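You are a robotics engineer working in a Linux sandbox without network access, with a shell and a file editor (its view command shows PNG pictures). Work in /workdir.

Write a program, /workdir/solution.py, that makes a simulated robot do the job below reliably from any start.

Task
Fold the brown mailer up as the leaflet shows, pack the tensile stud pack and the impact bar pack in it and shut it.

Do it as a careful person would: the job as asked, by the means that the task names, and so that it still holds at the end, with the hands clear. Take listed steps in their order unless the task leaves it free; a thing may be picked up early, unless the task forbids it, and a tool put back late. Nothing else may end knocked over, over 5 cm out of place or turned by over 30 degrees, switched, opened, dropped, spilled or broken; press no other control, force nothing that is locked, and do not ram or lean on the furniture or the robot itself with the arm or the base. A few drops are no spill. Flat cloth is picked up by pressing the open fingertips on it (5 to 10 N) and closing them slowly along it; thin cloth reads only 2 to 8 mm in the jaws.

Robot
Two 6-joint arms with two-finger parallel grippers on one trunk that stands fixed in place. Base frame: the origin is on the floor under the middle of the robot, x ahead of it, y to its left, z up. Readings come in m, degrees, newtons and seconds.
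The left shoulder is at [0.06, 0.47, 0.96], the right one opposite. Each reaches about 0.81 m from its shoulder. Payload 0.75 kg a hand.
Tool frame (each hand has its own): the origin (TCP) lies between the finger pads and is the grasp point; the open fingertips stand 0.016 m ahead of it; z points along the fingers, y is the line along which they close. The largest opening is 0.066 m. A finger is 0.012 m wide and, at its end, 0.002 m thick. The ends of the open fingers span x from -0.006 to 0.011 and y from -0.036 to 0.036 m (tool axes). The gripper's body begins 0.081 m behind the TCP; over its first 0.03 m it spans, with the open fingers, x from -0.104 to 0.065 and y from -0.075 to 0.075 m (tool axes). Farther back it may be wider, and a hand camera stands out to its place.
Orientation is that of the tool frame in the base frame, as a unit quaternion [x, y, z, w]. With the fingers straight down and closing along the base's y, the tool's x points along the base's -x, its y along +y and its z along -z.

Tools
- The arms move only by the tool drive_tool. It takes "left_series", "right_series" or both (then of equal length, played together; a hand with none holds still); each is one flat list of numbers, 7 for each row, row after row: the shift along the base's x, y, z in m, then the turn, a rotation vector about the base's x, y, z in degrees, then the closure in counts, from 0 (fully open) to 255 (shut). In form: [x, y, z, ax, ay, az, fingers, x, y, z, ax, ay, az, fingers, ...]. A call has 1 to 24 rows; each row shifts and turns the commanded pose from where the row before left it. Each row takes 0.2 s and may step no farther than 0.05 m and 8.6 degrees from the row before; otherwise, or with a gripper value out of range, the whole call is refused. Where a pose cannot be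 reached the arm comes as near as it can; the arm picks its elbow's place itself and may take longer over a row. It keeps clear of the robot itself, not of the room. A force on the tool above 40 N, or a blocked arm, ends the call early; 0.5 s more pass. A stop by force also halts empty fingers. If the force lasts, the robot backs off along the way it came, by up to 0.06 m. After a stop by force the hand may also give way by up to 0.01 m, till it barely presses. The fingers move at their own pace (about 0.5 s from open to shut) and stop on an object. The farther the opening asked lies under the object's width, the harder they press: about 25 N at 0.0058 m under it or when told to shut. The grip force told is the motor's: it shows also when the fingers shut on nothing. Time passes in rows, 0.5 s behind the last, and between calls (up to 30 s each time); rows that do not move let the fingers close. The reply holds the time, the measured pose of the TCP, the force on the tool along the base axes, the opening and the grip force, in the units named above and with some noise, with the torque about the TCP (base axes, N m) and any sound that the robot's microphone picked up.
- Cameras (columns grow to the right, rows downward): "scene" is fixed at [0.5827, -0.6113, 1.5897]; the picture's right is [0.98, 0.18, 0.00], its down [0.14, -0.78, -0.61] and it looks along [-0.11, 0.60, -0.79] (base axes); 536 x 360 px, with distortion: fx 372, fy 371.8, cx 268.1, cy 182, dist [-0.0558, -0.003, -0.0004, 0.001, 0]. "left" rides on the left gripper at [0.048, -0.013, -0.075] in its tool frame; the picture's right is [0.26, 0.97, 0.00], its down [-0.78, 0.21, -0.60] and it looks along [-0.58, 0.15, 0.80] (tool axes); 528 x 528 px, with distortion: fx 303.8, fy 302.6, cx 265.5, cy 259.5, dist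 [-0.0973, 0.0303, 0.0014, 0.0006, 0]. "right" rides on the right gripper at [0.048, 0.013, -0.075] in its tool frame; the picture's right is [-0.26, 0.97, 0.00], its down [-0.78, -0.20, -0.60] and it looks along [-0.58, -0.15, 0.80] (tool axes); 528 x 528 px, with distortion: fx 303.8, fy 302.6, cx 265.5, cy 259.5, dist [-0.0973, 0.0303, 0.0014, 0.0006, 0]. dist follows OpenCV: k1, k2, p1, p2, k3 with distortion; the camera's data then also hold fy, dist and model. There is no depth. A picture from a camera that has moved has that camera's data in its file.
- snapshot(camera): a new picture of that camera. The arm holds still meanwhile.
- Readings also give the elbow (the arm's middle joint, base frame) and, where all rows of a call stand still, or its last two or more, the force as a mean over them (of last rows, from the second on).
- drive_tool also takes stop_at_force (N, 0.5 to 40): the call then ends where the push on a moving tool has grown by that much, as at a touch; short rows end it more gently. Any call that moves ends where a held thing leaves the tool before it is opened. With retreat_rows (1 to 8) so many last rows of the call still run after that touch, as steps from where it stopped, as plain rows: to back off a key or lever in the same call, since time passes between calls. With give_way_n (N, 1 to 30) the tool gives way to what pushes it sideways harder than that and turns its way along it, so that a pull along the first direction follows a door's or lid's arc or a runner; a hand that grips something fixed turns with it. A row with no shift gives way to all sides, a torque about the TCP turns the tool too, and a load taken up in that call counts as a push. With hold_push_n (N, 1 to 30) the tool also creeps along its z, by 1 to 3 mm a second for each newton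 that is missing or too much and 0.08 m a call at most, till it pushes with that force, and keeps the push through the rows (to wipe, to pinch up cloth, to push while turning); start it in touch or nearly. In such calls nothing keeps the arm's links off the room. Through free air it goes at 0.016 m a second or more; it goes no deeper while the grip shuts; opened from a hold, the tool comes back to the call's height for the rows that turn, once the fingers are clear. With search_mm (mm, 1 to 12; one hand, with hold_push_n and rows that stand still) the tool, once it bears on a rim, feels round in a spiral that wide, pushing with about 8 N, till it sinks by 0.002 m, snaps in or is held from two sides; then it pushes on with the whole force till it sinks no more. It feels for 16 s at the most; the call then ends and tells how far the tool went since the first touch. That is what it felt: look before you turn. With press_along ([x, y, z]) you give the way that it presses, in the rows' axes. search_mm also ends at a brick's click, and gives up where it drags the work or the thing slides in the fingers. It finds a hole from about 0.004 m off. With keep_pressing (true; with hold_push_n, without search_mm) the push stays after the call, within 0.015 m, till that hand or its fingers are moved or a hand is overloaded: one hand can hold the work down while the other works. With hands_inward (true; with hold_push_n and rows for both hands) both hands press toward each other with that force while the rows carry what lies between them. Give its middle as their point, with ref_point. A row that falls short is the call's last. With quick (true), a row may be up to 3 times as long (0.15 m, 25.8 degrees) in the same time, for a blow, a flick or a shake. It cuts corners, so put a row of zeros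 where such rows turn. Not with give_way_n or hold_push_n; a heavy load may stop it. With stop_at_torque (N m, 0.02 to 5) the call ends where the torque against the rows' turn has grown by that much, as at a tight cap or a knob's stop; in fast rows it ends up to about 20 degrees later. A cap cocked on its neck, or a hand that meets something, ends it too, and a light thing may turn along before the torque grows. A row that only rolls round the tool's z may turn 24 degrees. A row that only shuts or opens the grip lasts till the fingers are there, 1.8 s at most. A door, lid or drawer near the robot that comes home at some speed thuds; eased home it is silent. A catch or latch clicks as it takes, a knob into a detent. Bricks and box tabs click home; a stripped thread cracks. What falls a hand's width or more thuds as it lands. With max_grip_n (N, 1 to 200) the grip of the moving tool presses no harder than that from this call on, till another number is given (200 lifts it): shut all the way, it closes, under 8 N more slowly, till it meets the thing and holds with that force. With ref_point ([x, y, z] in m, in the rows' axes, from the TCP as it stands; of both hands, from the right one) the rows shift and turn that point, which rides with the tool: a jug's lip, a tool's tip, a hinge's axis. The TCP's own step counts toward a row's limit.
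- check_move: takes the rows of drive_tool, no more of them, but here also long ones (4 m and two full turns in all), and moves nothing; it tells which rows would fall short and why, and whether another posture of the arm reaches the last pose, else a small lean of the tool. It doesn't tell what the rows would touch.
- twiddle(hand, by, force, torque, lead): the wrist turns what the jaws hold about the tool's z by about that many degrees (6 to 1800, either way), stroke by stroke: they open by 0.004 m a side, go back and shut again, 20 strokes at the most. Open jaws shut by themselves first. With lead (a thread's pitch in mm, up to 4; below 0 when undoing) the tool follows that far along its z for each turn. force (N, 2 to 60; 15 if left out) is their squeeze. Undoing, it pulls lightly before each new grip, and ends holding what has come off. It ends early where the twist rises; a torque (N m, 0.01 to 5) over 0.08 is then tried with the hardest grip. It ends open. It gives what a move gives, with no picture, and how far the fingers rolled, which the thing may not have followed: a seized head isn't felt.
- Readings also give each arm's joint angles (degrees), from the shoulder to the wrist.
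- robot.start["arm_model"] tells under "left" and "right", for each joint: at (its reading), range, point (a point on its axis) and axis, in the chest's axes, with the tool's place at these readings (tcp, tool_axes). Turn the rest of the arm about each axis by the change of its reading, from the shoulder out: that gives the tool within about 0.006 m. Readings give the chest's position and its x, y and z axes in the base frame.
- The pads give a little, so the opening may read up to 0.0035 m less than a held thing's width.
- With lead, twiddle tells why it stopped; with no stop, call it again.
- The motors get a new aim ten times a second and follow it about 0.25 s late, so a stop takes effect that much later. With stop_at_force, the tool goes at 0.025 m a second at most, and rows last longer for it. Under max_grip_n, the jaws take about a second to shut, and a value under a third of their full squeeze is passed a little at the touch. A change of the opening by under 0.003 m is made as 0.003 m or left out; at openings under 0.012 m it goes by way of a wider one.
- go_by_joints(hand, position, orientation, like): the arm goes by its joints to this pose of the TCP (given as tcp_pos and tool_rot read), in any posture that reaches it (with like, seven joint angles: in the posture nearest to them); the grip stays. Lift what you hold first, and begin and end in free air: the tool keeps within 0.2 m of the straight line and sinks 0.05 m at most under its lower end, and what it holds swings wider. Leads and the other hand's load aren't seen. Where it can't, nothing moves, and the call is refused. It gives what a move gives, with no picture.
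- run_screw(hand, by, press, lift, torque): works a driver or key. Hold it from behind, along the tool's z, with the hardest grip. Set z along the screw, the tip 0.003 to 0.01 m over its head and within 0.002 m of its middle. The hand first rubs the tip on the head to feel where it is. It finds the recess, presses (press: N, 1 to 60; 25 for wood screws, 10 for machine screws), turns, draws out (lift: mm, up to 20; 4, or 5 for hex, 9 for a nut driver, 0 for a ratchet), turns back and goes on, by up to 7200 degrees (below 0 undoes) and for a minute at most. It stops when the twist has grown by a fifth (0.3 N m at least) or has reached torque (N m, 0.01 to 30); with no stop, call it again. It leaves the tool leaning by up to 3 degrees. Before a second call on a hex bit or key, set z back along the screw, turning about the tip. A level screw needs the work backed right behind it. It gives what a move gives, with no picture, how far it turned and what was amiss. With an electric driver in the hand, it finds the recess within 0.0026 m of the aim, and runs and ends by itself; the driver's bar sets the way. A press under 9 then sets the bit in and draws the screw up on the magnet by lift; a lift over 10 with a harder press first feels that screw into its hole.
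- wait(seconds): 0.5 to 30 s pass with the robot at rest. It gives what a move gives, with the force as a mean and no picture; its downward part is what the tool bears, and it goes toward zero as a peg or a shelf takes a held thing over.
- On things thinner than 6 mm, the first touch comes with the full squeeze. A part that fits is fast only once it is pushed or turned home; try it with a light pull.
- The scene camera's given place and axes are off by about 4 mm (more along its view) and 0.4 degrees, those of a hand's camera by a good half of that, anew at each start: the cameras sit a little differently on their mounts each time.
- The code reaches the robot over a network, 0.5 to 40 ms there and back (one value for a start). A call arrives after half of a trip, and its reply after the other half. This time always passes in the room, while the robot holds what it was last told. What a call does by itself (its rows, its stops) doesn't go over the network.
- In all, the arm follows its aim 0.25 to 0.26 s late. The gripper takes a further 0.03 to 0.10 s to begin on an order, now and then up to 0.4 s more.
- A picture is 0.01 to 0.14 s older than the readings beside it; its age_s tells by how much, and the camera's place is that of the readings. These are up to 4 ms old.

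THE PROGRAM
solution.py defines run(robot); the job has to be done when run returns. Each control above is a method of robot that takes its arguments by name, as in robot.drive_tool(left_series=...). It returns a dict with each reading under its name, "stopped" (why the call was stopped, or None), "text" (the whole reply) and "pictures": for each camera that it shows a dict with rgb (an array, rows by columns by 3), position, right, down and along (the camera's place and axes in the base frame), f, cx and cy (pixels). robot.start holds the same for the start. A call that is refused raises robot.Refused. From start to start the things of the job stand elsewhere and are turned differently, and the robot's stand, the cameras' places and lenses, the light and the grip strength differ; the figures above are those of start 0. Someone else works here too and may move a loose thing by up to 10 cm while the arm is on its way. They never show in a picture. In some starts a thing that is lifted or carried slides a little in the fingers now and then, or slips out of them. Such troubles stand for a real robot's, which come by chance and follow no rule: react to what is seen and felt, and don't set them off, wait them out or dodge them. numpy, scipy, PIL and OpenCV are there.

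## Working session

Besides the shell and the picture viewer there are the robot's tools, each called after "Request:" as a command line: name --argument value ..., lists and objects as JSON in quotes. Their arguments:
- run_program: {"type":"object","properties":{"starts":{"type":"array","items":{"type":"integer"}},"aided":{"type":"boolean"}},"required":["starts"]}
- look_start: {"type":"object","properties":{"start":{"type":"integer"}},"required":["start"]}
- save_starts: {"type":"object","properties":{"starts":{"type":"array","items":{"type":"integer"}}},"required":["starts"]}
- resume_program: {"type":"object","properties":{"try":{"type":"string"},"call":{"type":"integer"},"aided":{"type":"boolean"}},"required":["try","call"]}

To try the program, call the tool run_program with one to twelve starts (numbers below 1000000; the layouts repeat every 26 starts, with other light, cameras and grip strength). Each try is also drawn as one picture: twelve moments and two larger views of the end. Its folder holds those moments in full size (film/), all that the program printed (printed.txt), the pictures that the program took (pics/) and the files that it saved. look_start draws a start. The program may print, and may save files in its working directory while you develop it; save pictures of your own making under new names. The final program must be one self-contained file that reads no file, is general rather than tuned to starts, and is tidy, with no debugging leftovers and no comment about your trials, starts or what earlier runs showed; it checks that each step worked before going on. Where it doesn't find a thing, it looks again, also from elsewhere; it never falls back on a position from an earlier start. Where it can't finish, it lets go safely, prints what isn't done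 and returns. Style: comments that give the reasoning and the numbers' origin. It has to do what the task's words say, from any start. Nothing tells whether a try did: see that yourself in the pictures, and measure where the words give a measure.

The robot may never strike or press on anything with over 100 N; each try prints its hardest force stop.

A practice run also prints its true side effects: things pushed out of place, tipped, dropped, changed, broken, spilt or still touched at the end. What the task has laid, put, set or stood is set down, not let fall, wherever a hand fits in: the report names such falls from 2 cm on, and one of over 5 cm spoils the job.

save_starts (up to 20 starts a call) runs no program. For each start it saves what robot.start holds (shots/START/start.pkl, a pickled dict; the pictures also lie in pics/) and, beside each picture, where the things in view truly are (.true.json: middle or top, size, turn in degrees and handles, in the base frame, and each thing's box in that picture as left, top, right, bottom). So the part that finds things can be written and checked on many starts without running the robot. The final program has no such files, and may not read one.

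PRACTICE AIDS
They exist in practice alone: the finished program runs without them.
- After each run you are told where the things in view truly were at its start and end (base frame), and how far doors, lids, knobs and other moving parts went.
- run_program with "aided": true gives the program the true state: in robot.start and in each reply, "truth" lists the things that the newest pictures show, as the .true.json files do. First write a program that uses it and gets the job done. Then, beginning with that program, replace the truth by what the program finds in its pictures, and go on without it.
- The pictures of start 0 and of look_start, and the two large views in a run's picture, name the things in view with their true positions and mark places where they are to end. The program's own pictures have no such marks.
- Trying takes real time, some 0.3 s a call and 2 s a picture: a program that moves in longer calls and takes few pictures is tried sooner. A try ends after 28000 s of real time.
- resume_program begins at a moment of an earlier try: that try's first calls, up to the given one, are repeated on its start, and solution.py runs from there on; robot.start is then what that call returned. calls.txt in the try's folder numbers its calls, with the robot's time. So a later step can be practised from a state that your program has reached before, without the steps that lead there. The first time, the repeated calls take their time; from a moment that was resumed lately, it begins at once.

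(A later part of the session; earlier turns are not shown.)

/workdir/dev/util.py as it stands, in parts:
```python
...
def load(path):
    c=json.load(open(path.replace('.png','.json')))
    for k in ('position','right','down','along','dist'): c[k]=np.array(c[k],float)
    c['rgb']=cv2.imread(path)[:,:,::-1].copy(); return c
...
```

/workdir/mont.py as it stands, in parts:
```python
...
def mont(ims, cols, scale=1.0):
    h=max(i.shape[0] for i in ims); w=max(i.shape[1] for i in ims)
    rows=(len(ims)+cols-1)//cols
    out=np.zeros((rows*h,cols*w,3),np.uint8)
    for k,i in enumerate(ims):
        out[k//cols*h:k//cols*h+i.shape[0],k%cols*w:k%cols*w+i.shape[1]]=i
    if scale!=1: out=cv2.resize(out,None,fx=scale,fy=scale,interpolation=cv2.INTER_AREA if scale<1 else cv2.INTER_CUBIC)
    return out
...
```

View /workdir/view/a.png

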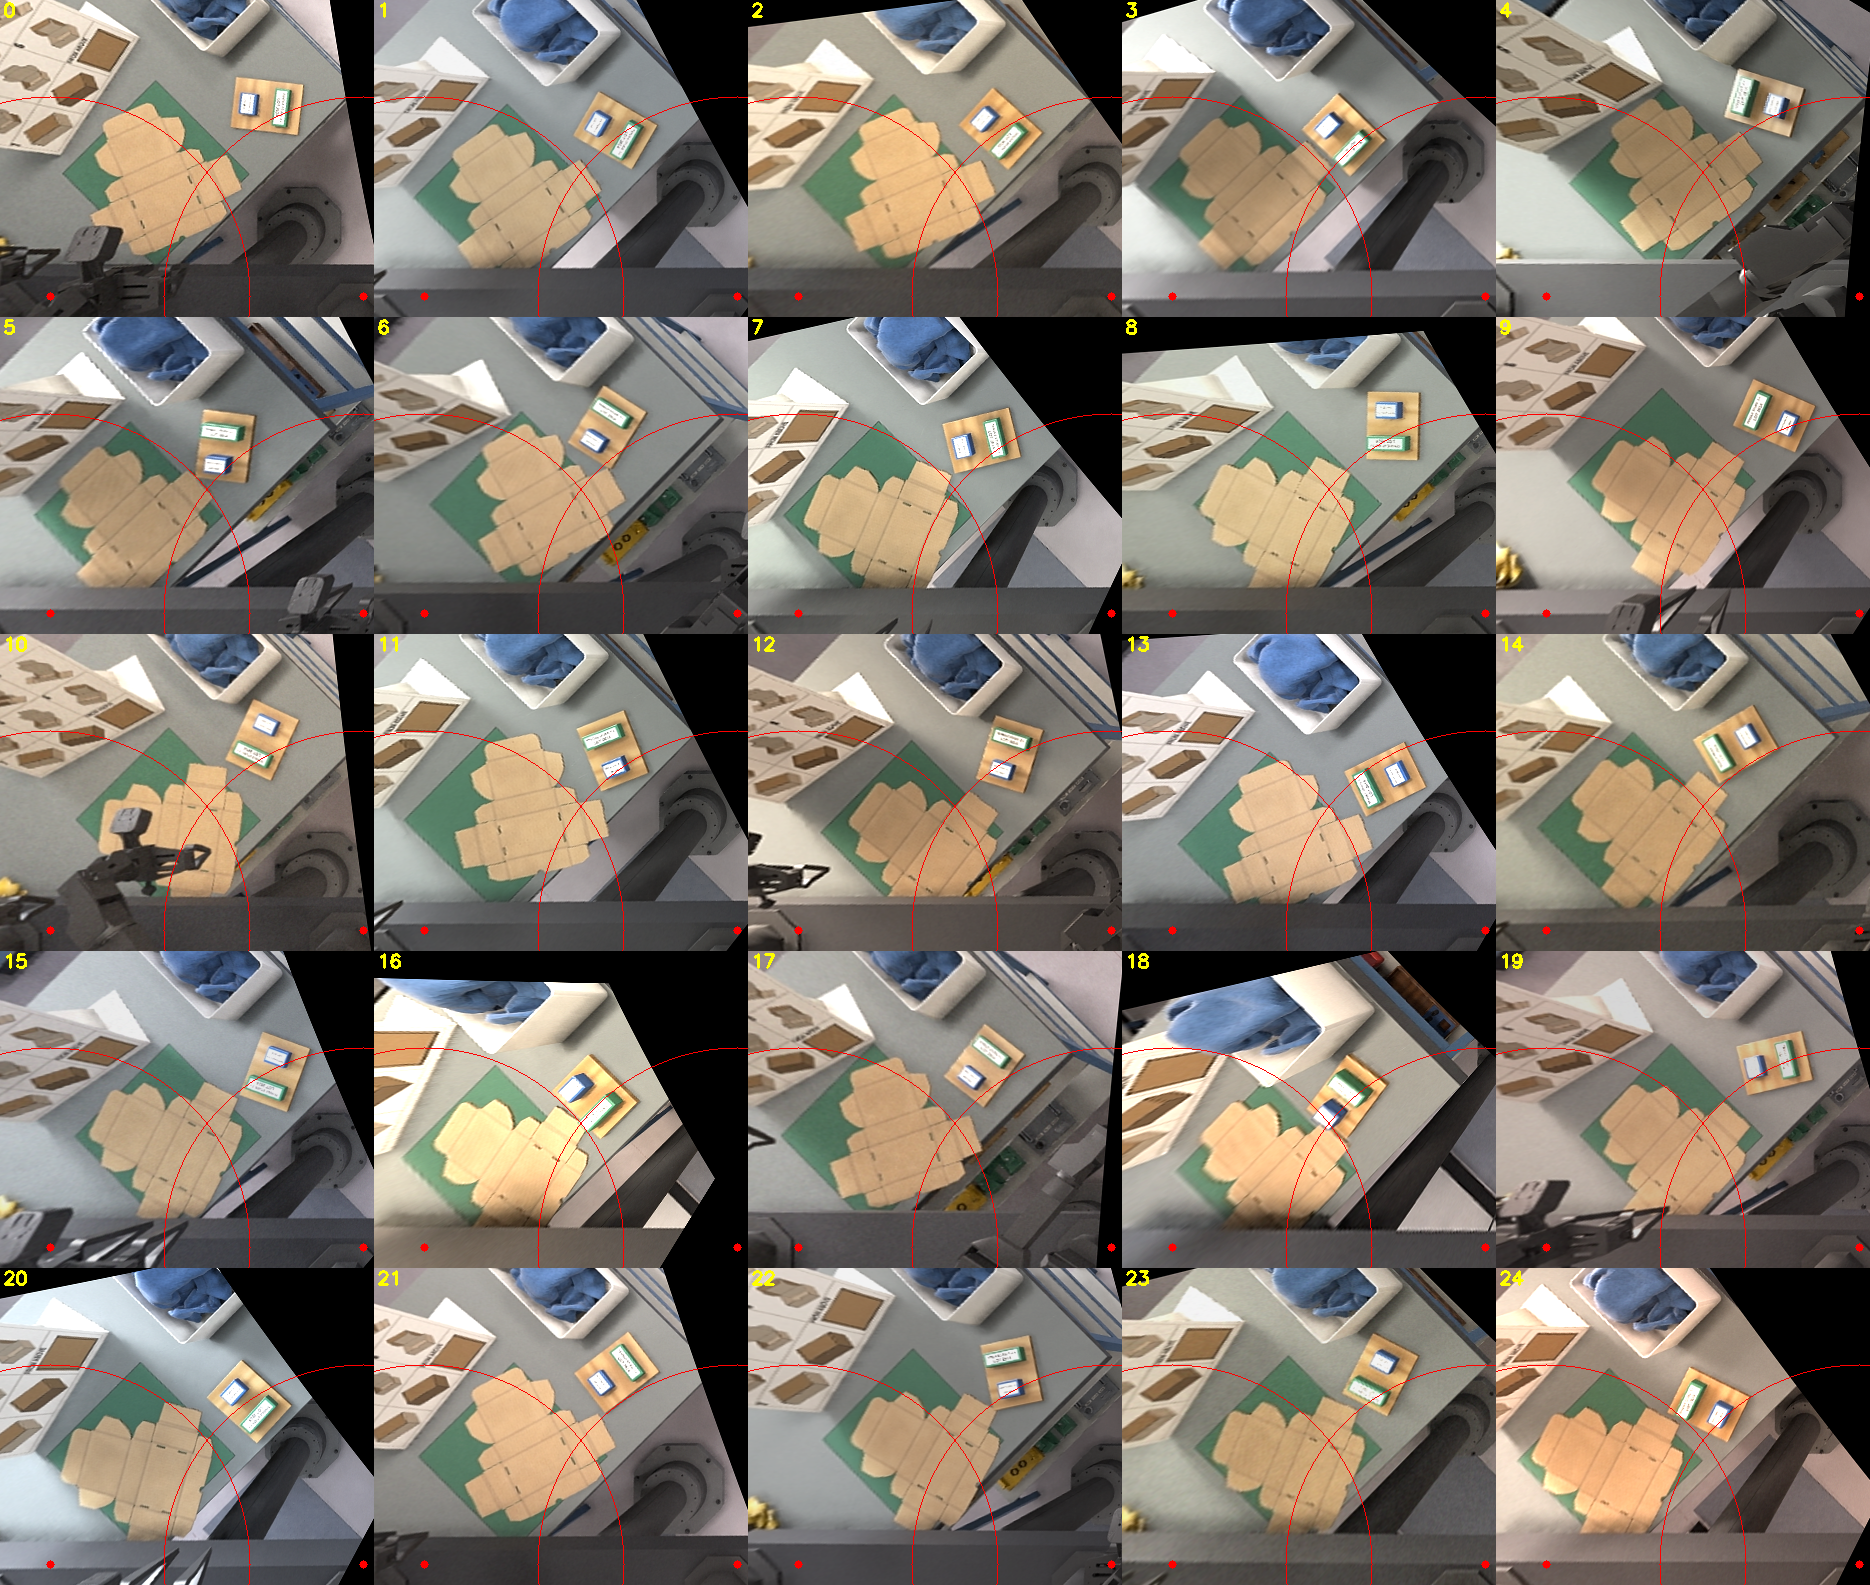

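```bash
cd /workdir; cat > dev/geo.py <<'E'
import numpy as np, cv2, pickle, json
from scipy.spatial.transform import Rotation as Rot
from scipy.optimize import least_squares
np.set_printoptions(precision=2, suppress=True, linewidth=200)
EX,EY,EZ=np.eye(3)
def unit(v):
    v=np.asarray(v,float); return v/np.linalg.norm(v)
def rv(R): return np.degrees(Rot.from_matrix(R).as_rotvec())
def rot(v): return Rot.from_rotvec(np.radians(v)).as_matrix()
def pose(R=np.eye(3),p=(0,0,0)):
    T=np.eye(4); T[:3,:3]=R; T[:3,3]=p; return T
def inv(T): return pose(T[:3,:3].T,-T[:3,:3].T@T[:3,3])
def ap(T,P): return np.asarray(P,float)@T[:3,:3].T+T[:3,3]
def about(p,v):
    R=rot(v); p=np.asarray(p,float); return pose(R,p-R@p)
def frame(z,y):
    z=unit(z); y=np.asarray(y,float); y=unit(y-z*(y@z)); return np.column_stack([np.cross(y,z),y,z])
DOWN=frame([0,0,-1],[0,1,0])

THICK=2.8
def mirror(half): return half+[(-x,y) for x,y in half[::-1]]
def build_panels():
    P={}
    def add(n,parent,hp,d,poly): P[n]=dict(parent=parent,at=np.array([*hp,0.]),axis=np.cross([*d,0.],EZ),out=np.array([*d,0.]),poly=np.array(poly,float))
    add('base',None,(0,0),(1,0),mirror([(98.3,-61.5),(98.3,61.5)]))
    add('front','base',(0,-61.5),(0,-1),mirror([(95.3,-61.5),(95.3,-120.4),(10.5,-120.4),(9.1,-115.2),(5.3,-111.3)])+[(0,-110)][:0])
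    add('back','base',(0,61.5),(0,1),mirror([(95.3,61.5),(95.3,120.6)]))
    add('lid','back',(0,120.6),(0,1),mirror([(87.3,120.6),(87.3,240.1)]))
    add('tuck','lid',(0,240.1),(0,1),mirror([(82.5,240.1),(82.5,270.6),(80.8,279),(76.1,286.2),(68.9,290.9),(60.5,292.6)]))
    for s,k in((-1,'L'),(1,'R')):
        f=lambda poly,t=1:[(s*x,t*y) for x,y in poly]
        ear=[(94.9,64.3),(149,64.3),(152.5,68),(152.5,102.5),(128,116.5),(94.9,118.7)]
        add('fear'+k,'front',(s*94.9,-90),(s,0),f(ear,-1))
        add('bear'+k,'back',(s*94.9,90),(s,0),f(ear))
        add('outer'+k,'base',(s*98.3,0),(s,0),f([(98.3,-63),(157.4,-63),(157.4,63),(98.3,63)]))
        add('top'+k,'outer'+k,(s*157.4,0),(s,0),f([(157.4,-59.7),(164.1,-59.7),(164.1,59.7),(157.4,59.7)]))
        add('inner'+k,'top'+k,(s*164.1,0),(s,0),f([(164.1,-59.7),(221.7,-56.5),(221.7,56.5),(164.1,59.7)]))
        add('wing'+k,'lid',(s*87,180),(s,0),f([(87,123),(100,125),(110,131.5),(120,142.5),(130,157.5),(137.2,173),(137.2,215.8),(87,233.7)]))
    return P
PANELS=build_panels(); NAMES=list(PANELS); HINGES=NAMES[1:]
SLOTS=[np.array([(s*89.6,t*19.6),(s*93.7,t*19.6),(s*93.7,t*44.8),(s*89.6,t*44.8)]) for s in(-1,1) for t in(-1,1)]
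def panel_poses(B,ang):
    T={'base':B}
    for n in HINGES:
        p=PANELS[n]; T[n]=T[p['parent']]@about(p['at'],p['axis']*ang.get(n,0.))
    return T
class Cam:
    def __init__(s,pic):
        s.rgb=pic['rgb']; R=np.column_stack([pic['right'],pic['down'],pic['along']]); U,_,V=np.linalg.svd(R)
        s.T0=pose(U@V,np.array(pic['position'])*1000); s.T=s.T0.copy()
        s.K=np.array([[pic['f'],0,pic['cx']],[0,pic.get('fy',pic['f']),pic['cy']],[0,0,1.]]); s.dist=np.array(pic.get('dist',np.zeros(5)),float)
    def px(s,P):
        Q=ap(inv(s.T),P); z=np.maximum(Q[...,2],1e-3); x=Q[...,0]/z; y=Q[...,1]/z; r=x*x+y*y; k1,k2,p1,p2,k3=s.dist
        r=np.minimum(r,2.5); g=1+k1*r+k2*r*r+k3*r**3
        return np.stack([s.K[0,0]*(x*g+2*p1*x*y+p2*(r+2*x*x))+s.K[0,2],s.K[1,1]*(y*g+p1*(r+2*y*y)+2*p2*x*y)+s.K[1,2]],-1)
    def rays(s,uv):
        q=cv2.undistortPoints(np.asarray(uv,float).reshape(-1,1,2),s.K,s.dist).reshape(-1,2)
        return np.c_[q,np.ones(len(q))]@s.T[:3,:3].T
def flat_samples(step=5.):
    out=[]
    def free(m,n,me):
        q=m+n*1.2
        return not any(cv2.pointPolygonTest(p['poly'].astype(np.float32),tuple(q),True)>-3 for k,p in PANELS.items() if k!=me)
    for name,p in PANELS.items():
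        poly=p['poly']; sg=np.sign(cv2.contourArea(poly.astype(np.float32),True))
        for a,b in zip(poly,np.roll(poly,-1,0)):
            L=np.linalg.norm(b-a); t=(b-a)/L; n=sg*np.array([t[1],-t[0]]); k=max(1,int(L/step))
            for u in (np.arange(k)+.5)/k:
                m=a+u*(b-a)
                if free(m,n,name) and not(name[:5]=='inner' and abs(n[0])>.9 and 18<abs(m[1])<47): out.append((*m,*n))
    for poly in SLOTS:
        sg=-np.sign(cv2.contourArea(poly.astype(np.float32),True))
        for a,b in zip(poly,np.roll(poly,-1,0)):
            L=np.linalg.norm(b-a); t=(b-a)/L; n=sg*np.array([t[1],-t[0]]); k=max(1,int(L/step))
            for u in (np.arange(k)+.5)/k: out.append((*(a+u*(b-a)),*n))
    return np.array(out)
FLAT=flat_samples()
def samp(im,uv): return cv2.remap(im,uv[...,0].astype(np.float32),uv[...,1].astype(np.float32),cv2.INTER_LINEAR,borderMode=cv2.BORDER_REPLICATE)
def fit_flat(c,B,ranges=(40,30,20,12,8,5,3,3),dbg=None):
    im=cv2.GaussianBlur(c.rgb.astype(np.float32),(0,0),0.7); S=im.sum(2)
    red=(im[...,0]-0.5*im[...,1]-0.5*im[...,2]); card=red/(S/3+8)
    h,w=S.shape
    for rg in ranges:
        N=np.c_[FLAT[:,2:],0*FLAT[:,0]]@B[:3,:3].T; P=ap(B,np.c_[FLAT[:,:2],0*FLAT[:,0]])
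        side=np.einsum('ij,ij->i',c.T[:3,3]-P,N)>0
        P=P+np.where(side,-1,1)[:,None]*THICK/2*B[:3,2]
        u=c.px(P); t=c.px(P+np.cross(N,B[:3,2]))-u; t/=np.linalg.norm(t,axis=1)[:,None]; n=np.c_[t[:,1],-t[:,0]]
        n*=np.sign(np.einsum('ij,ij->i',c.px(P+N)-u,n))[:,None]
        o=np.arange(-rg-3,rg+3.01,.5); U=u[:,None]+o[None,:,None]*n[:,None]
        pc=samp(card,U); pr=samp(red if rg<6 else card,U); ps=samp(S,U)
        g=pr[:,:-2]-pr[:,2:]; ok=(pc[:,:-12]>0.17)&(pc[:,12:]<0.1)&(ps[:,12:]>0.28*ps[:,:-12])
        g=g[:,5:-5]*ok; k=g.argmax(1); i=np.arange(len(k)); kk=np.clip(k,1,g.shape[1]-2)
        gw=np.stack([g[i,kk-1],g[i,kk],g[i,kk+1]],1); d=o[6:-6][kk]+.5*np.clip((gw[:,0]-gw[:,2])/(2*(gw[:,0]-2*gw[:,1]+gw[:,2])-1e-9),-1,1)
        good=(g[i,k]>0)&(u>4).all(1)&(u[:,0]<w-5)&(u[:,1]<h-5)
        Pg,ng,tg=P[good],n[good],u[good]+d[good,None]*n[good]; T=c.T.copy()
        def res(x):
            c.T=pose(rot(x[3:])@T[:3,:3],T[:3,3]+x[:3])
            return np.r_[np.einsum('ij,ij->i',c.px(Pg)-tg,ng),(c.T[:3,3]-c.T0[:3,3])/10*rg/5,rv(c.T[:3,:3]@c.T0[:3,:3].T)/4*rg/5]
        r=least_squares(res,np.zeros(6),loss='cauchy',f_scale=max(.5,rg/6)); e=res(r.x)[:-6]
    if dbg is not None:
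        v=c.rgb[:,:,::-1].copy()
        for q in c.px(P): cv2.circle(v,(int(round(q[0])),int(round(q[1]))),0,(255,0,0),-1)
        for q,ee in zip(tg,e): cv2.circle(v,(int(round(q[0])),int(round(q[1]))),1,(0,255,0) if abs(ee)<1 else (0,0,255),-1)
        dbg.append(v)
    return (abs(e)<1).sum(),np.median(abs(e)),(P[good],ng,tg,e,good)
E
cat > dev/bot.py <<'E'
HANDS=('left','right')
SHORT={'front wall':'front','back wall':'back','lid':'lid','tuck flap':'tuck'}
for s_,k_ in(('left','L'),('right','R')):
    SHORT.update({s_+' front ear':'fear'+k_,s_+' back ear':'bear'+k_,s_+' outer wall':'outer'+k_,s_+' wall top':'top'+k_,s_+' inner wall':'inner'+k_,s_+' lid wing':'wing'+k_})
class Bot:
    def __init__(s,robot):
        s.r=robot; s.last={}; s.truth={}; s.ang={}; s.shots=[]; s.take(robot.start)
        s.cmd={h:s.T(h) for h in HANDS}
        s.g={h:0 if s.last[h+'_grip_width']>0.06 else 255 for h in HANDS}
        s.E={h:np.eye(4) for h in HANDS}
    def T(s,h): return pose(Rot.from_quat(s.last[h+'_tool_rot']).as_matrix(),np.array(s.last[h+'_tcp_pos'])*1000)
    def F(s,h): return np.array(s.last[h+'_contact_force'],float)
    def take(s,r):
        s.last={**s.last,**r}; s.fresh=[]
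        for t in r.get('truth',[]):
            s.truth[t['name']]=t; n=SHORT.get(t['name'][13:])
            if n: s.ang[n]=t['now']; s.fresh.append(n)
        return r
    def B(s):
        m=s.truth['brown mailer']; c=np.array(m['centre'])*1000+[0,0,.4]; return pose(rot([0,0,m['yaw']]),c)
    def snap(s,c):
        r=s.take(s.r.snapshot(camera=c)); s.shots.append((c,r)); return Cam(r['pictures'][c])
    def path(s,paths,v=40.,w=8.,hold=0,g={},**kw):
        rows={h:[] for h in paths}
        for k in range(len(next(iter(paths.values())))):
            n=1
            for h,P in paths.items():
                n=max(n,int(np.ceil(np.linalg.norm((P[k]-s.cmd[h])[:3,3])/v)),int(np.ceil(np.linalg.norm(rv(P[k][:3,:3]@s.cmd[h][:3,:3].T))/w)))
            for h,P in paths.items():
                s.g[h]=g.get(h,s.g[h])
                rows[h]+=[list((P[k]-s.cmd[h])[:3,3]/n/1000)+list(rv(P[k][:3,:3]@s.cmd[h][:3,:3].T)/n)+[s.g[h]]]*n; s.cmd[h]=P[k].copy()
        for h in rows: rows[h]+=[[0]*6+[s.g[h]]]*hold
        for i in range(0,len(rows[h]),24):
            r=s.take(s.r.drive_tool(**{h+'_series':[float(x) for row in rr[i:i+24] for x in row] for h,rr in rows.items()},**kw))
            if r['stopped']: print('STOP',r['stopped']); break
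        return r
    def go(s,left=None,right=None,**kw):
        return s.path({h:[T] for h,T in(('left',left),('right',right)) if T is not None},**kw)
    def show(s,h,tag=''):
        T=s.T(h); print(tag,h,'cmd',s.cmd[h][:3,3],'err',(T-s.cmd[h])[:3,3],rv(T[:3,:3]@s.cmd[h][:3,:3].T).round(1),'F',s.F(h),'w',s.last[h+'_grip_width'],'q',s.last[h+'_joint angles'])
    def save(s):
        pickle.dump((s.r.start,s.shots),open('shots.pkl','wb'))
E
cat > dev/e2.py <<'E'
def run(robot):
    b=Bot(robot); B=b.B(); rng=np.random.default_rng(1)
    sh={'left':np.array([60,470,960.]),'right':np.array([60,-470,960.])}
    park={'left':pose(DOWN,[330,400,1050]),'right':pose(DOWN,[330,-400,1050])}
    b.go(right=park['right'])
    for h in HANDS:
        for k in range(16):
            p=ap(B,[rng.uniform(-40,110),rng.uniform(-60,80),rng.uniform(70,200)]); p[0]=max(p[0],290)
            d=unit((p-sh[h])*[1,1,0]); side=np.cross(EZ,d)
            tilt=rng.uniform(-20,35) if h=='left' else rng.uniform(20,55)
            R=rot(-side*tilt+d*rng.uniform(-25,25))@frame(-EZ,side)@rot([0,0,rng.uniform(-70,70)])
            b.go(**{h:pose(R,p)},hold=1); b.show(h); b.snap(h)
        b.go(**{h:pose(b.cmd[h][:3,:3],b.cmd[h][:3,3]+[0,0,100])}); b.go(**{h:park[h]})
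    b.snap('scene'); b.save()
E
cat dev/geo.py dev/bot.py dev/e2.py > solution.py
```

```text
(no output)
```

Request:
run_program --starts '[0,4,9]' --aided true

```text
start 0: the program ran to its end; ended at 76 s after 70 calls; force stops 0; side effects: none; picture: runs/004_start0/film.png
truly, at the start (base frame, m): brown mailer middle [0.348, 0.115, 0.741], turned -66.0 degrees; tensile stud pack middle [0.628, -0.234, 0.756], turned 173.0 degrees; brown mailer inside top [0.351, 0.117, 0.743], turned -66.0 degrees; impact bar pack middle [0.639, -0.139, 0.756], turned 173.0 degrees; brown mailer front wall middle [0.265, 0.079, 0.741], turned to 0.0 degrees (shut 90.0, open 0.0); brown mailer left outer wall middle [0.296, 0.232, 0.741], turned to 0.0 degrees (shut 90.0, open 0.0); brown mailer back wall middle [0.431, 0.152, 0.741], turned to -0.0 degrees (shut 90.0, open 0.0); brown mailer left front ear middle [0.216, 0.191, 0.741], turned to -0.0 degrees (shut 90.0, open 0.0); brown mailer left wall top middle [0.283, 0.262, 0.741], turned to 0.0 degrees (shut 90.0, open 0.0); brown mailer left back ear middle [0.38, 0.263, 0.741], turned to 0.0 degrees (shut 90.0, open 0.0); brown mailer right outer wall middle [0.399, -0.002, 0.741], turned to 0.0 degrees (shut 90.0, open 0.0); brown mailer left inner wall middle [0.27, 0.292, 0.741], turned to 0.0 degrees (shut 90.0, open 0.0); brown mailer right front ear middle [0.315, -0.033, 0.741], turned to -0.0 degrees (shut 90.0, open 0.0); brown mailer right back ear middle [0.479, 0.04, 0.741], turned to 0.0 degrees (shut 90.0, open 0.0); brown mailer lid middle [0.513, 0.188, 0.741], turned to -0.0 degrees (shut 90.0, open 0.0); brown mailer right wall top middle [0.413, -0.032, 0.741], turned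 to 0.0 degrees (shut 90.0, open 0.0)
truly, at the end (base frame, m): brown mailer middle [0.348, 0.115, 0.741], turned -66.0 degrees; tensile stud pack middle [0.628, -0.234, 0.756], turned 173.0 degrees; brown mailer inside top [0.351, 0.117, 0.743], turned -66.0 degrees; impact bar pack middle [0.639, -0.139, 0.756], turned 173.0 degrees; brown mailer left inner wall middle [0.27, 0.292, 0.741], turned to 0.0 degrees (shut 90.0, open 0.0); brown mailer left wall top middle [0.283, 0.262, 0.741], turned to 0.0 degrees (shut 90.0, open 0.0); brown mailer left back ear middle [0.38, 0.263, 0.741], turned to 0.0 degrees (shut 90.0, open 0.0); brown mailer left outer wall middle [0.296, 0.232, 0.741], turned to 0.0 degrees (shut 90.0, open 0.0); brown mailer left lid wing middle [0.47, 0.288, 0.741], turned to 0.0 degrees (shut 90.0, open 0.0); brown mailer left front ear middle [0.216, 0.191, 0.741], turned to -0.0 degrees (shut 90.0, open 0.0); brown mailer back wall middle [0.431, 0.152, 0.741], turned to -0.0 degrees (shut 90.0, open 0.0); brown mailer lid middle [0.513, 0.188, 0.741], turned to -0.0 degrees (shut 90.0, open 0.0); brown mailer right inner wall middle [0.426, -0.061, 0.741], turned to 0.0 degrees (shut 90.0, open 0.0); mailer leaflet middle [0.716, 0.39, 0.873], turned -34.0 degrees; brown mailer tuck flap middle [0.591, 0.223, 0.741], turned to -0.0 degrees (shut 90.0, open 0.0)
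truly, parts that move: brown mailer front wall turns from 90 (shut) to 0 (open) degrees: 0 at the start, 0 to 0 on the way, 0 at the end; brown mailer left outer wall turns from 90 (shut) to 0 (open) degrees: 0 at the start, 0 to 0 on the way, 0 at the end; brown mailer back wall turns from 90 (shut) to 0 (open) degrees: -0 at the start, -0 to -0 on the way, -0 at the end; brown mailer left front ear turns from 90 (shut) to 0 (open) degrees: -0 at the start, -0 to -0 on the way, -0 at the end; brown mailer left wall top turns from 90 (shut) to 0 (open) degrees: 0 at the start, 0 to 0 on the way, 0 at the end; brown mailer left back ear turns from 90 (shut) to 0 (open) degrees: 0 at the start, 0 to 0 on the way, 0 at the end; brown mailer right outer wall turns from 90 (shut) to 0 (open) degrees: 0 at the start, 0 to 0 on the way, 0 at the end; brown mailer left inner wall turns from 90 (shut) to 0 (open) degrees: 0 at the start, 0 to 0 on the way, 0 at the end
3  3.49] [-3.6 -5.8  7.8] F [-0.3 -0.4  2.5] w 0.0659 q [51.8, 44.0, 0.0, 60.7, 10.0, 88.3, 12.4]
 right cmd [364.36 148.68 860.86] err [-1.16 -5.18 -7.16] [-0.9  1.3  0.4] F [ -8.  -14.1   2.7] w 0.0659 q [60.8, 50.1, 0.0, 61.7, 22.9, 26.1, -29.4]
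 right cmd [410.68  44.28 916.74] err [ -1.18  -0.48 -15.54] [-1.2  2.3  0.5] F [ 9.6 13.2 -1.9] w 0.0659 q [54.5, 38.7, 0.0, 67.2, 5.6, 44.6, -46.8]
 right cmd [368.8    4.48 844.79] err [ 1.6  -2.08  1.11] [ 0.5 -0.1  0.2] F [2.1 2.2 2.1] w 0.0659 q [61.3, 36.0, 0.0, 82.2, -20.2, 41.2, 53.9]
 right cmd [335.95  38.83 860.31] err [ -3.95  -1.93 -11.21] [-0.6  1.2  0.7] F [ 3.9  8.7 -3. ] w 0.0659 q [58.1, 33.5, 0.0, 89.6, 25.2, 25.8, -29.8]
 right cmd [420.09  94.58 905.84] err [-3.09 -3.28 -8.04] [-0.8  1.7  0.6] F [-10.9 -17.8  -0.6] w 0.0659 q [58.0, 48.8, 0.0, 49.7, -1.9, 50.3, -17.6]
 right cmd [309.61 123.67 848.29] err [ -0.91  -2.47 -12.49] [-1.   1.2  0.7] F [ 4.  12.1 -0.7] w 0.0659 q [70.1, 48.3, 0.0, 62.6, -14.6, 40.5, 21.8]
 right cmd [435.28  38.1  914.25] err [ -2.38  -1.   -16.55] [-1.   0.5  0.3] F [ 8.4 11.8 -2.7] w 0.0659 q [51.9, 34.7, 0.0, 82.1, 17.8, 18.6, 41.8]
 right cmd [382.99  61.13 821.42] err [ 0.51 -4.23 -0.12] [-0.5  1.7  0. ] F [-0.2  0.5  3.1] w 0.0659 q [63.3, 43.4, 0.0, 78.4, -34.9, 27.1, -19.6]
 right cmd [408.2  102.5  849.75] err [-4.5  -6.4  -7.55] [-1.5  2.   0.7] F [ -8.2 -11.    2.6] w 0.0659 q [57.8, 46.1, 0.0, 71.9, 9.5, 17.7, -58.2]
 right cmd [387.16  17.78 849.78] err [  1.14  -5.48 -12.18] [-0.9  0.6  0.5] F [ 6.2  8.5 -6.2] w 0.0659 q [62.8, 35.6, 0.0, 98.5, -97.5, 21.1, 127.0]
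 right cmd [338.58 123.75 841.55] err [-0.38 -6.75 -5.85] [-0.5 -0.1 -0.5] F [-0.6 -4.9  5. ] w 0.0659 q [66.7, 44.0, 0.0, 80.2, -44.8, 9.6, 109.9]
 right cmd [403.78  80.95 879.2 ] err [-2.98 -4.05 -6.8 ] [-0.3  0.1 -0.2] F [ -9.2 -15.6   0.1] w 0.0659 q [60.0, 45.4, 0.0, 60.9, -8.9, 43.5, 68.5]
 right cmd [415.58 155.84 909.98] err [ -7.08 -15.94 -13.28] [  1.5   6.3 -12.2] F [-5.3 -7.1  2.1] w 0.0659 q [58.4, 67.0, 0.0, 14.9, 7.1, 66.1, -5.6]
 right cmd [364.63 103.55 813.57] err [ -8.73 -19.85 -21.47] [ -1.2   9.4 -10.5] F [ 9. 13. -7.] w 0.0659 q [53.8, 50.2, 0.0, 74.2, 55.7, 32.2, -66.5]
 right cmd [379.2   49.82 838.61] err [-10.1    7.88 -32.51] [10.7 30.4  2.6] F [ 8.3  9.  -6.5] w 0.0659 q [59.1, 41.8, 0.0, 88.4, 14.3, 6.2, -29.8]
 right cmd [371.4    5.17 921.78] err [-11.8   12.23 -29.28] [21.2 22.4 -3.3] F [ 8.   8.2 -6.3] w 0.0659 q [45.3, 32.4, 0.0, 99.4, 96.6, 41.1, -55.5]

start 4: the program ran to its end; ended at 77 s after 70 calls; force stops 0; side effects: none; picture: runs/004_start4/film.png
truly, at the start (base frame, m): brown mailer middle [0.371, 0.027, 0.741], turned -53.0 degrees; tensile stud pack middle [0.647, -0.148, 0.756], turned -17.0 degrees; brown mailer inside top [0.375, 0.029, 0.743], turned -53.0 degrees; impact bar pack middle [0.62, -0.24, 0.756], turned -17.0 degrees; brown mailer left outer wall middle [0.294, 0.129, 0.741], turned to 0.0 degrees (shut 90.0, open 0.0); brown mailer left wall top middle [0.274, 0.155, 0.741], turned to 0.0 degrees (shut 90.0, open 0.0); brown mailer left front ear middle [0.226, 0.07, 0.741], turned to -0.0 degrees (shut 90.0, open 0.0); brown mailer left inner wall middle [0.255, 0.181, 0.741], turned to 0.0 degrees (shut 90.0, open 0.0); brown mailer left back ear middle [0.369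, 0.179, 0.741], turned to 0.0 degrees (shut 90.0, open 0.0); brown mailer front wall middle [0.299, -0.028, 0.741], turned to 0.0 degrees (shut 90.0, open 0.0); brown mailer back wall middle [0.444, 0.082, 0.741], turned to -0.0 degrees (shut 90.0, open 0.0); brown mailer left lid wing middle [0.451, 0.223, 0.741], turned to 0.0 degrees (shut 90.0, open 0.0); brown mailer lid middle [0.515, 0.136, 0.741], turned to -0.0 degrees (shut 90.0, open 0.0); brown mailer right outer wall middle [0.449, -0.075, 0.741], turned to 0.0 degrees (shut 90.0, open 0.0); brown mailer right front ear middle [0.374, -0.125, 0.741], turned to -0.0 degrees (shut 90.0, open 0.0); brown mailer right back ear middle [0.517, -0.016, 0.741], turned to 0.0 degrees (shut 90.0, open 0.0)
truly, at the end (base frame, m): brown mailer middle [0.371, 0.027, 0.741], turned -53.0 degrees; tensile stud pack middle [0.647, -0.148, 0.756], turned -17.0 degrees; brown mailer inside top [0.375, 0.029, 0.743], turned -53.0 degrees; impact bar pack middle [0.62, -0.24, 0.756], turned -17.0 degrees; brown mailer right front ear middle [0.374, -0.125, 0.741], turned to -0.0 degrees (shut 90.0, open 0.0); brown mailer left inner wall middle [0.255, 0.181, 0.741], turned to 0.0 degrees (shut 90.0, open 0.0); brown mailer right inner wall middle [0.488, -0.127, 0.741], turned to 0.0 degrees (shut 90.0, open 0.0); brown mailer left back ear middle [0.369, 0.179, 0.741], turned to 0.0 degrees (shut 90.0, open 0.0); brown mailer left wall top middle [0.274, 0.155, 0.741], turned to 0.0 degrees (shut 90.0, open 0.0); brown mailer left lid wing middle [0.451, 0.223, 0.741], turned to 0.0 degrees (shut 90.0, open 0.0); brown mailer right wall top middle [0.469, -0.101, 0.741], turned to 0.0 degrees (shut 90.0, open 0.0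); brown mailer right outer wall middle [0.449, -0.075, 0.741], turned to 0.0 degrees (shut 90.0, open 0.0); brown mailer left outer wall middle [0.294, 0.129, 0.741], turned to 0.0 degrees (shut 90.0, open 0.0); brown mailer front wall middle [0.299, -0.028, 0.741], turned to 0.0 degrees (shut 90.0, open 0.0); dispatch board middle [0.634, -0.194, 0.744], turned -17.0 degrees
truly, parts that move: brown mailer left outer wall turns from 90 (shut) to 0 (open) degrees: 0 at the start, 0 to 0 on the way, 0 at the end; brown mailer left wall top turns from 90 (shut) to 0 (open) degrees: 0 at the start, 0 to 0 on the way, 0 at the end; brown mailer left front ear turns from 90 (shut) to 0 (open) degrees: -0 at the start, -0 to -0 on the way, -0 at the end; brown mailer left inner wall turns from 90 (shut) to 0 (open) degrees: 0 at the start, 0 to 0 on the way, 0 at the end; brown mailer left back ear turns from 90 (shut) to 0 (open) degrees: 0 at the start, 0 to 0 on the way, 0 at the end; brown mailer front wall turns from 90 (shut) to 0 (open) degrees: 0 at the start, 0 to 0 on the way, 0 at the end; brown mailer back wall turns from 90 (shut) to 0 (open) degrees: -0 at the start, -0 to -0 on the way, -0 at the end; brown mailer left lid wing turns from 90 (shut) to 0 (open) degrees: 0 at the start, 0 to 0 on the way, 0 at the end
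8.61] [  6.1 -20.9   7.5] F [  9.4 -18.8  -2.7] w 0.066 q [63.2, 59.5, 0.0, 40.9, -5.2, 93.6, 26.7]
 right cmd [379.36  63.49 860.86] err [-2.86 -7.09 -5.16] [-0.9  0.  -0.7] F [-6.2 -6.7  4.3] w 0.066 q [56.4, 36.6, 0.0, 87.7, 36.3, 13.7, -43.9]
 right cmd [447.98 -27.8  916.74] err [ -3.58  -5.   -19.74] [-1.4  1.5 -0.5] F [ 0.2  0.1 -4.4] w 0.066 q [47.8, 31.1, 0.0, 81.8, 4.0, 37.3, -45.3]
 right cmd [416.13 -76.   844.79] err [ 2.17 -2.8   2.61] [-1.1 -0.6 -0.4] F [1.7 0.6 2.8] w 0.066 q [53.1, 30.7, 0.0, 91.6, -24.1, 39.0, 58.4]
 right cmd [376.4  -49.93 860.31] err [-3.2  -1.77 -9.21] [-1.3  0.1 -0.2] F [ 5.9  9.1 -4. ] w 0.066 q [49.8, 25.1, 0.0, 104.5, 28.0, 19.0, -33.3]
 right cmd [445.84  23.32 905.84] err [-0.64 -6.72 -7.14] [-0.9 -0.3 -0.2] F [ -7.4 -12.4   0.4] w 0.066 q [52.8, 37.4, 0.0, 71.0, -5.5, 39.6, -14.6]
 right cmd [331.64  26.81 848.29] err [ -1.34  -4.31 -13.39] [-1.9 -0.5 -0.3] F [ 5.2 11.1 -3.8] w 0.066 q [65.5, 34.2, 0.0, 90.2, -25.7, 29.1, 34.4]
 right cmd [473.34 -28.3  914.25] err [ -5.54  -4.6  -19.65] [-3.2  1.3 -0.2] F [-0.7 -0.4 -3.3] w 0.066 q [45.6, 30.0, 0.0, 90.1, 14.6, 17.2, 44.7]
 right cmd [417.21 -17.62 821.42] err [ 1.39 -2.58  1.78] [ 0.5 -0.1 -0.4] F [0.6 0.6 2.9] w 0.066 q [57.2, 36.3, 0.0, 93.2, -52.3, 21.4, -0.8]
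 right cmd [432.47  28.36 849.75] err [-5.67 -2.96 -5.75] [-0.5  0.4  0.3] F [-8. -7.  4.] w 0.066 q [53.0, 37.8, 0.0, 88.7, 11.3, 7.4, -60.3]
 right cmd [431.03 -58.92 849.78] err [ -0.53  69.02 -14.88] [-33.4 -20.7  53.8] F [ 4.7  8.7 -6.9] w 0.066 q [52.9, 37.3, 0.0, 92.9, -40.6, 2.6, 4.8]
 right cmd [359.85  33.41 841.55] err [ 0.75 68.39 -5.05] [-13.3 -43.9  47.6] F [-4.7 -8.5  3.7] w 0.066 q [59.4, 43.7, 0.0, 87.5, -42.1, -13.9, 41.8]
 right cmd [433.01   6.37 879.2 ] err [-0.91 69.13 -7.3 ] [ -7.1 -26.8  60.1] F [ -9.2 -12.5   1. ] w 0.066 q [52.7, 44.8, 0.0, 66.3, -159.9, -30.7, 159.9]
 right cmd [427.66  81.99 909.98] err [ -0.16  36.41 -23.78] [ 0.9 -5.8 28.9] F [-6.9 -8.3  1.7] w 0.066 q [52.2, 67.5, 0.0, 16.8, -157.8, -67.9, 125.2]
 right cmd [389.78  19.58 813.57] err [ -1.58  33.62 -31.17] [  3.8 -10.3  27. ] F [10.5 12.4 -7.1] w 0.066 q [46.3, 54.7, 0.0, 68.8, -120.5, -45.9, 69.2]
 right cmd [416.06 -29.49 838.61] err [ -3.96  43.39 -36.21] [-13.1   8.3  32.4] F [ 6.4  9.6 -6.3] w 0.066 q [53.7, 40.5, 0.0, 91.4, -173.2, -5.7, 114.0]
 right cmd [418.5  -74.76 921.78] err [ -4.8   49.86 -32.38] [ 16.7 -16.1  24.8] F [ 7.7  7.7 -4.8] w 0.066 q [38.3, 32.3, 0.0, 100.7, -81.4, -41.2, 78.0]

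start 9: the program ran to its end; ended at 76 s after 70 calls; force stops 0; side effects: none; picture: runs/004_start9/film.png
truly, at the start (base frame, m): brown mailer middle [0.37, 0.032, 0.741], turned -33.0 degrees; tensile stud pack middle [0.682, -0.182, 0.756], turned -24.0 degrees; brown mailer inside top [0.372, 0.035, 0.743], turned -33.0 degrees; impact bar pack middle [0.644, -0.27, 0.756], turned -24.0 degrees; brown mailer left outer wall middle [0.263, 0.101, 0.741], turned to 0.0 degrees (shut 90.0, open 0.0); brown mailer left wall top middle [0.235, 0.119, 0.741], turned to 0.0 degrees (shut 90.0, open 0.0); brown mailer left front ear middle [0.219, 0.023, 0.741], turned to -0.0 degrees (shut 90.0, open 0.0); brown mailer right front ear middle [0.424, -0.11, 0.741], turned to -0.0 degrees (shut 90.0, open 0.0); brown mailer left inner wall middle [0.208, 0.137, 0.741], turned to 0.0 degrees (shut 90.0, open 0.0); brown mailer left back ear middle [0.316, 0.174, 0.741], turned to 0.0 degrees (shut 90.0, open 0.0); brown mailer front wall middle [0.321, -0.044, 0.741], turned to 0.0 degrees (shut 90.0, open 0.0); brown mailer back wall middle [0.42, 0.108, 0.741], turned to -0.0 degrees (shut 90.0, open 0.0); brown mailer right inner wall middle [0.532, -0.073, 0.741], turned to 0.0 degrees (shut 90.0, open 0.0); brown mailer right wall top middle [0.505, -0.055, 0.741], turned to 0.0 degrees (shut 90.0, open 0.0); brown mailer right outer wall middle [0.478, -0.038, 0.741], turned to 0.0 degrees (shut 90.0, open 0.0); brown mailer left lid wing middle [0.377, 0.244, 0.741], turned to 0.0 degrees (shut 90.0, open 0.0)
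truly, at the end (base frame, m): brown mailer middle [0.37, 0.032, 0.741], turned -33.0 degrees; tensile stud pack middle [0.682, -0.182, 0.756], turned -24.0 degrees; brown mailer inside top [0.372, 0.035, 0.743], turned -33.0 degrees; impact bar pack middle [0.644, -0.27, 0.756], turned -24.0 degrees; brown mailer left lid wing middle [0.377, 0.244, 0.741], turned to 0.0 degrees (shut 90.0, open 0.0); brown mailer left back ear middle [0.316, 0.174, 0.741], turned to 0.0 degrees (shut 90.0, open 0.0); brown mailer tuck flap middle [0.515, 0.255, 0.741], turned to -0.0 degrees (shut 90.0, open 0.0); brown mailer right front ear middle [0.424, -0.11, 0.741], turned to -0.0 degrees (shut 90.0, open 0.0); brown mailer lid middle [0.468, 0.183, 0.741], turned to 0.0 degrees (shut 90.0, open 0.0); brown mailer left inner wall middle [0.208, 0.137, 0.741], turned to 0.0 degrees (shut 90.0, open 0.0); brown mailer left wall top middle [0.235, 0.119, 0.741], turned to 0.0 degrees (shut 90.0, open 0.0); brown mailer front wall middle [0.321, -0.044, 0.741], turned to 0.0 degrees (shut 90.0, open 0.0)
truly, parts that move: brown mailer left outer wall turns from 90 (shut) to 0 (open) degrees: 0 at the start, 0 to 0 on the way, 0 at the end; brown mailer left wall top turns from 90 (shut) to 0 (open) degrees: 0 at the start, 0 to 0 on the way, 0 at the end; brown mailer left front ear turns from 90 (shut) to 0 (open) degrees: -0 at the start, -0 to -0 on the way, -0 at the end; brown mailer right front ear turns from 90 (shut) to 0 (open) degrees: -0 at the start, -0 to -0 on the way, -0 at the end; brown mailer left inner wall turns from 90 (shut) to 0 (open) degrees: 0 at the start, 0 to 0 on the way, 0 at the end; brown mailer left back ear turns from 90 (shut) to 0 (open)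 degrees: 0 at the start, 0 to 0 on the way, 0 at the end; brown mailer front wall turns from 90 (shut) to 0 (open) degrees: 0 at the start, 0 to 0 on the way, 0 at the end; brown mailer back wall turns from 90 (shut) to 0 (open) degrees: -0 at the start, -0 to -0 on the way, -0 at the end
29.46  63.95 -48.01] [ 10.4 -35.1  22.8] F [ 10.  -17.7  -3.9] w 0.0659 q [60.1, 56.2, 0.0, 48.1, -16.0, 86.8, 45.2]
 right cmd [365.38  69.15 860.86] err [-1.28 -5.75 -4.66] [0.1 1.2 0.2] F [-5.5 -7.6  4.3] w 0.0659 q [57.0, 36.6, 0.0, 87.8, 43.8, 14.8, -51.3]
 right cmd [461.08   6.83 916.74] err [-3.68 -1.63 -4.44] [-0.1  2.   0.3] F [-9.7 -9.1 -0.1] w 0.0659 q [48.8, 37.1, 0.0, 68.2, 5.7, 44.2, -46.4]
 right cmd [447.64 -49.36 844.79] err [ 1.36 -2.14  2.21] [ 0.3 -0.8  0.4] F [ 1.  -0.1  2.8] w 0.0659 q [51.8, 36.9, 0.0, 80.5, -20.8, 41.8, 54.0]
 right cmd [401.38 -38.44 860.31] err [-4.38 -0.86 -9.71] [-0.   1.3  0.1] F [ 4.5  7.2 -4.4] w 0.0659 q [48.1, 28.8, 0.0, 98.1, 29.3, 22.1, -33.7]
 right cmd [441.58  54.14 905.84] err [-0.08 -4.74 -5.14] [-0.1  1.2  0.4] F [ -7.7 -13.4   0.1] w 0.0659 q [54.2, 42.6, 0.0, 61.0, -2.3, 44.3, -17.3]
 right cmd [333.08  18.36 848.29] err [ -0.48  -4.76 -11.49] [-1.1  0.6  0.5] F [ 5.5 10.7 -3.5] w 0.0659 q [64.4, 32.6, 0.0, 92.5, -23.4, 27.3, 32.1]
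 right cmd [485.08  15.04 914.25] err [-3.78 -1.64 -7.05] [-1.2 -0.  -0.2] F [-7.  -8.3  1.2] w 0.0659 q [47.5, 35.9, 0.0, 78.0, 12.9, 20.8, 46.9]
 right cmd [428.68   5.87 821.42] err [ 3.12 -3.17  1.38] [0.2 1.1 0.1] F [0.4 0.9 2.8] w 0.0659 q [56.8, 40.3, 0.0, 84.7, -40.3, 24.0, -13.9]
 right cmd [427.3   54.3  849.75] err [-4.6  -2.6  -5.25] [-0.7  1.8  1.2] F [-7.5 -6.8  3.3] w 0.0659 q [54.2, 41.0, 0.0, 81.9, 15.4, 12.3, -64.4]
 right cmd [455.79 -28.21 849.78] err [  0.41  -5.59 -13.98] [-1.   0.6 -0.1] F [ 5.5  6.  -5.7] w 0.0659 q [55.0, 36.8, 0.0, 96.4, -94.3, 22.0, 124.1]
 right cmd [357.33  34.2  841.55] err [  1.97  -3.7  -10.45] [-1.6 -0.2 -0.7] F [ 4.3  7.9 -6.8] w 0.0659 q [61.8, 34.8, 0.0, 99.4, -105.9, 8.0, 171.5]
 right cmd [435.32  33.83 879.2 ] err [-1.42 -2.63 -4.6 ] [-0.8  0.  -0.8] F [ -8.3 -11.7   1. ] w 0.0659 q [55.4, 41.3, 0.0, 68.1, -10.4, 41.1, 70.5]
 right cmd [404.44 103.06 909.98] err [ 2.06 -3.96 -5.68] [-0.2  1.  -0.4] F [-10.2 -14.3  -1.3] w 0.0659 q [56.0, 48.7, 0.0, 49.3, 11.3, 50.8, -23.8]
 right cmd [390.18  31.45 813.57] err [-2.08 -2.65 -9.57] [-0.2  1.5  0.3] F [ 6.1  7.  -3.7] w 0.0659 q [47.5, 44.4, 0.0, 83.6, 61.4, 32.7, -86.8]
 right cmd [431.66  -5.67 838.61] err [-19.96  12.17 -25.71] [ 5.6 22.1 12.6] F [ 8.9  7.6 -6.2] w 0.0659 q [53.3, 38.2, 0.0, 94.0, 11.7, 4.3, -41.2]
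 right cmd [449.44 -47.37 921.78] err [-20.94  19.07 -24.28] [21.8  7.   6.1] F [ 8.9  7.4 -5.9] w 0.0659 q [37.3, 32.0, 0.0, 98.9, 96.1, 40.2, -68.9]
```

```bash
cd /workdir; cat > dev/cal1.py <<'E'
import sys; sys.path.insert(0,'/workdir/dev'); sys.path.insert(0,'/workdir')
from geo import *; from mont import mont
run=sys.argv[1]
start,shots=pickle.load(open(run+'/shots.pkl','rb'))
m=[t for t in start['truth'] if t['name']=='brown mailer'][0]
B=pose(rot([0,0,m['yaw']]),np.array(m['centre'])*1000+[0,0,.4])
dbg=[]; out=[]; last={}
for h,r in shots:
    if h=='scene': continue
    c=Cam(r['pictures'][h]); Tt=pose(Rot.from_quat(r[h+'_tool_rot']).as_matrix(),np.array(r[h+'_tcp_pos'])*1000)
    if h in last: c.T=about(Tt[:3,3],last[h])@c.T0
    try: n,e,_=fit_flat(c,B,dbg=dbg)
    except Exception as ex: print('fail',ex); continue
    D=c.T@inv(c.T0); Tn=D@Tt
    if n>60: last[h]=rv(D[:3,:3])
    print(h,n,round(e,2),'dTCP',(Tn-Tt)[:3,3].round(1),'drot',rv(D[:3,:3]).round(1),'q',np.array(r[h+'_joint angles'])[[0,1,3,4,5,6]].round(0),'F',r[h+'_contact_force'])
    out.append((h,n,e,Tt,Tn,r[h+'_joint angles'],r[h+'_contact_force'],r[h+'_ft_torque']))
pickle.dump((start['arm_model'],out),open(run+'/cal.pkl','wb'))
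cv2.imwrite('view/a.png',mont(dbg[:4]+dbg[16:20],4,0.9))
E
python3 dev/cal1.py runs/004_start0; python3 dev/cal1.py runs/004_start9 >/dev/null;  python3 dev/cal1.py runs/004_start4 | head -0; python3 dev/cal1.py runs/004_start4 >/dev/null
```

```text
Traceback (most recent call last):
  File "/workdir/dev/cal1.py", line 10, in <module>
    c=Cam(r['pictures'][h]); Tt=pose(Rot.from_quat(r[h+'_tool_rot']).as_matrix(),np.array(r[h+'_tcp_pos'])*1000)
                                                   ~^^^^^^^^^^^^^^^
KeyError: 'left_tool_rot'
Traceback (most recent call last):
  File "/workdir/dev/cal1.py", line 10, in <module>
    c=Cam(r['pictures'][h]); Tt=pose(Rot.from_quat(r[h+'_tool_rot']).as_matrix(),np.array(r[h+'_tcp_pos'])*1000)
                                                   ~^^^^^^^^^^^^^^^
KeyError: 'left_tool_rot'
Traceback (most recent call last):
  File "/workdir/dev/cal1.py", line 10, in <module>
    c=Cam(r['pictures'][h]); Tt=pose(Rot.from_quat(r[h+'_tool_rot']).as_matrix(),np.array(r[h+'_tcp_pos'])*1000)
                                                   ~^^^^^^^^^^^^^^^
KeyError: 'left_tool_rot'
Traceback (most recent call last):
  File "/workdir/dev/cal1.py", line 10, in <module>
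    c=Cam(r['pictures'][h]); Tt=pose(Rot.from_quat(r[h+'_tool_rot']).as_matrix(),np.array(r[h+'_tcp_pos'])*1000)
                                                   ~^^^^^^^^^^^^^^^
KeyError: 'left_tool_rot'
```

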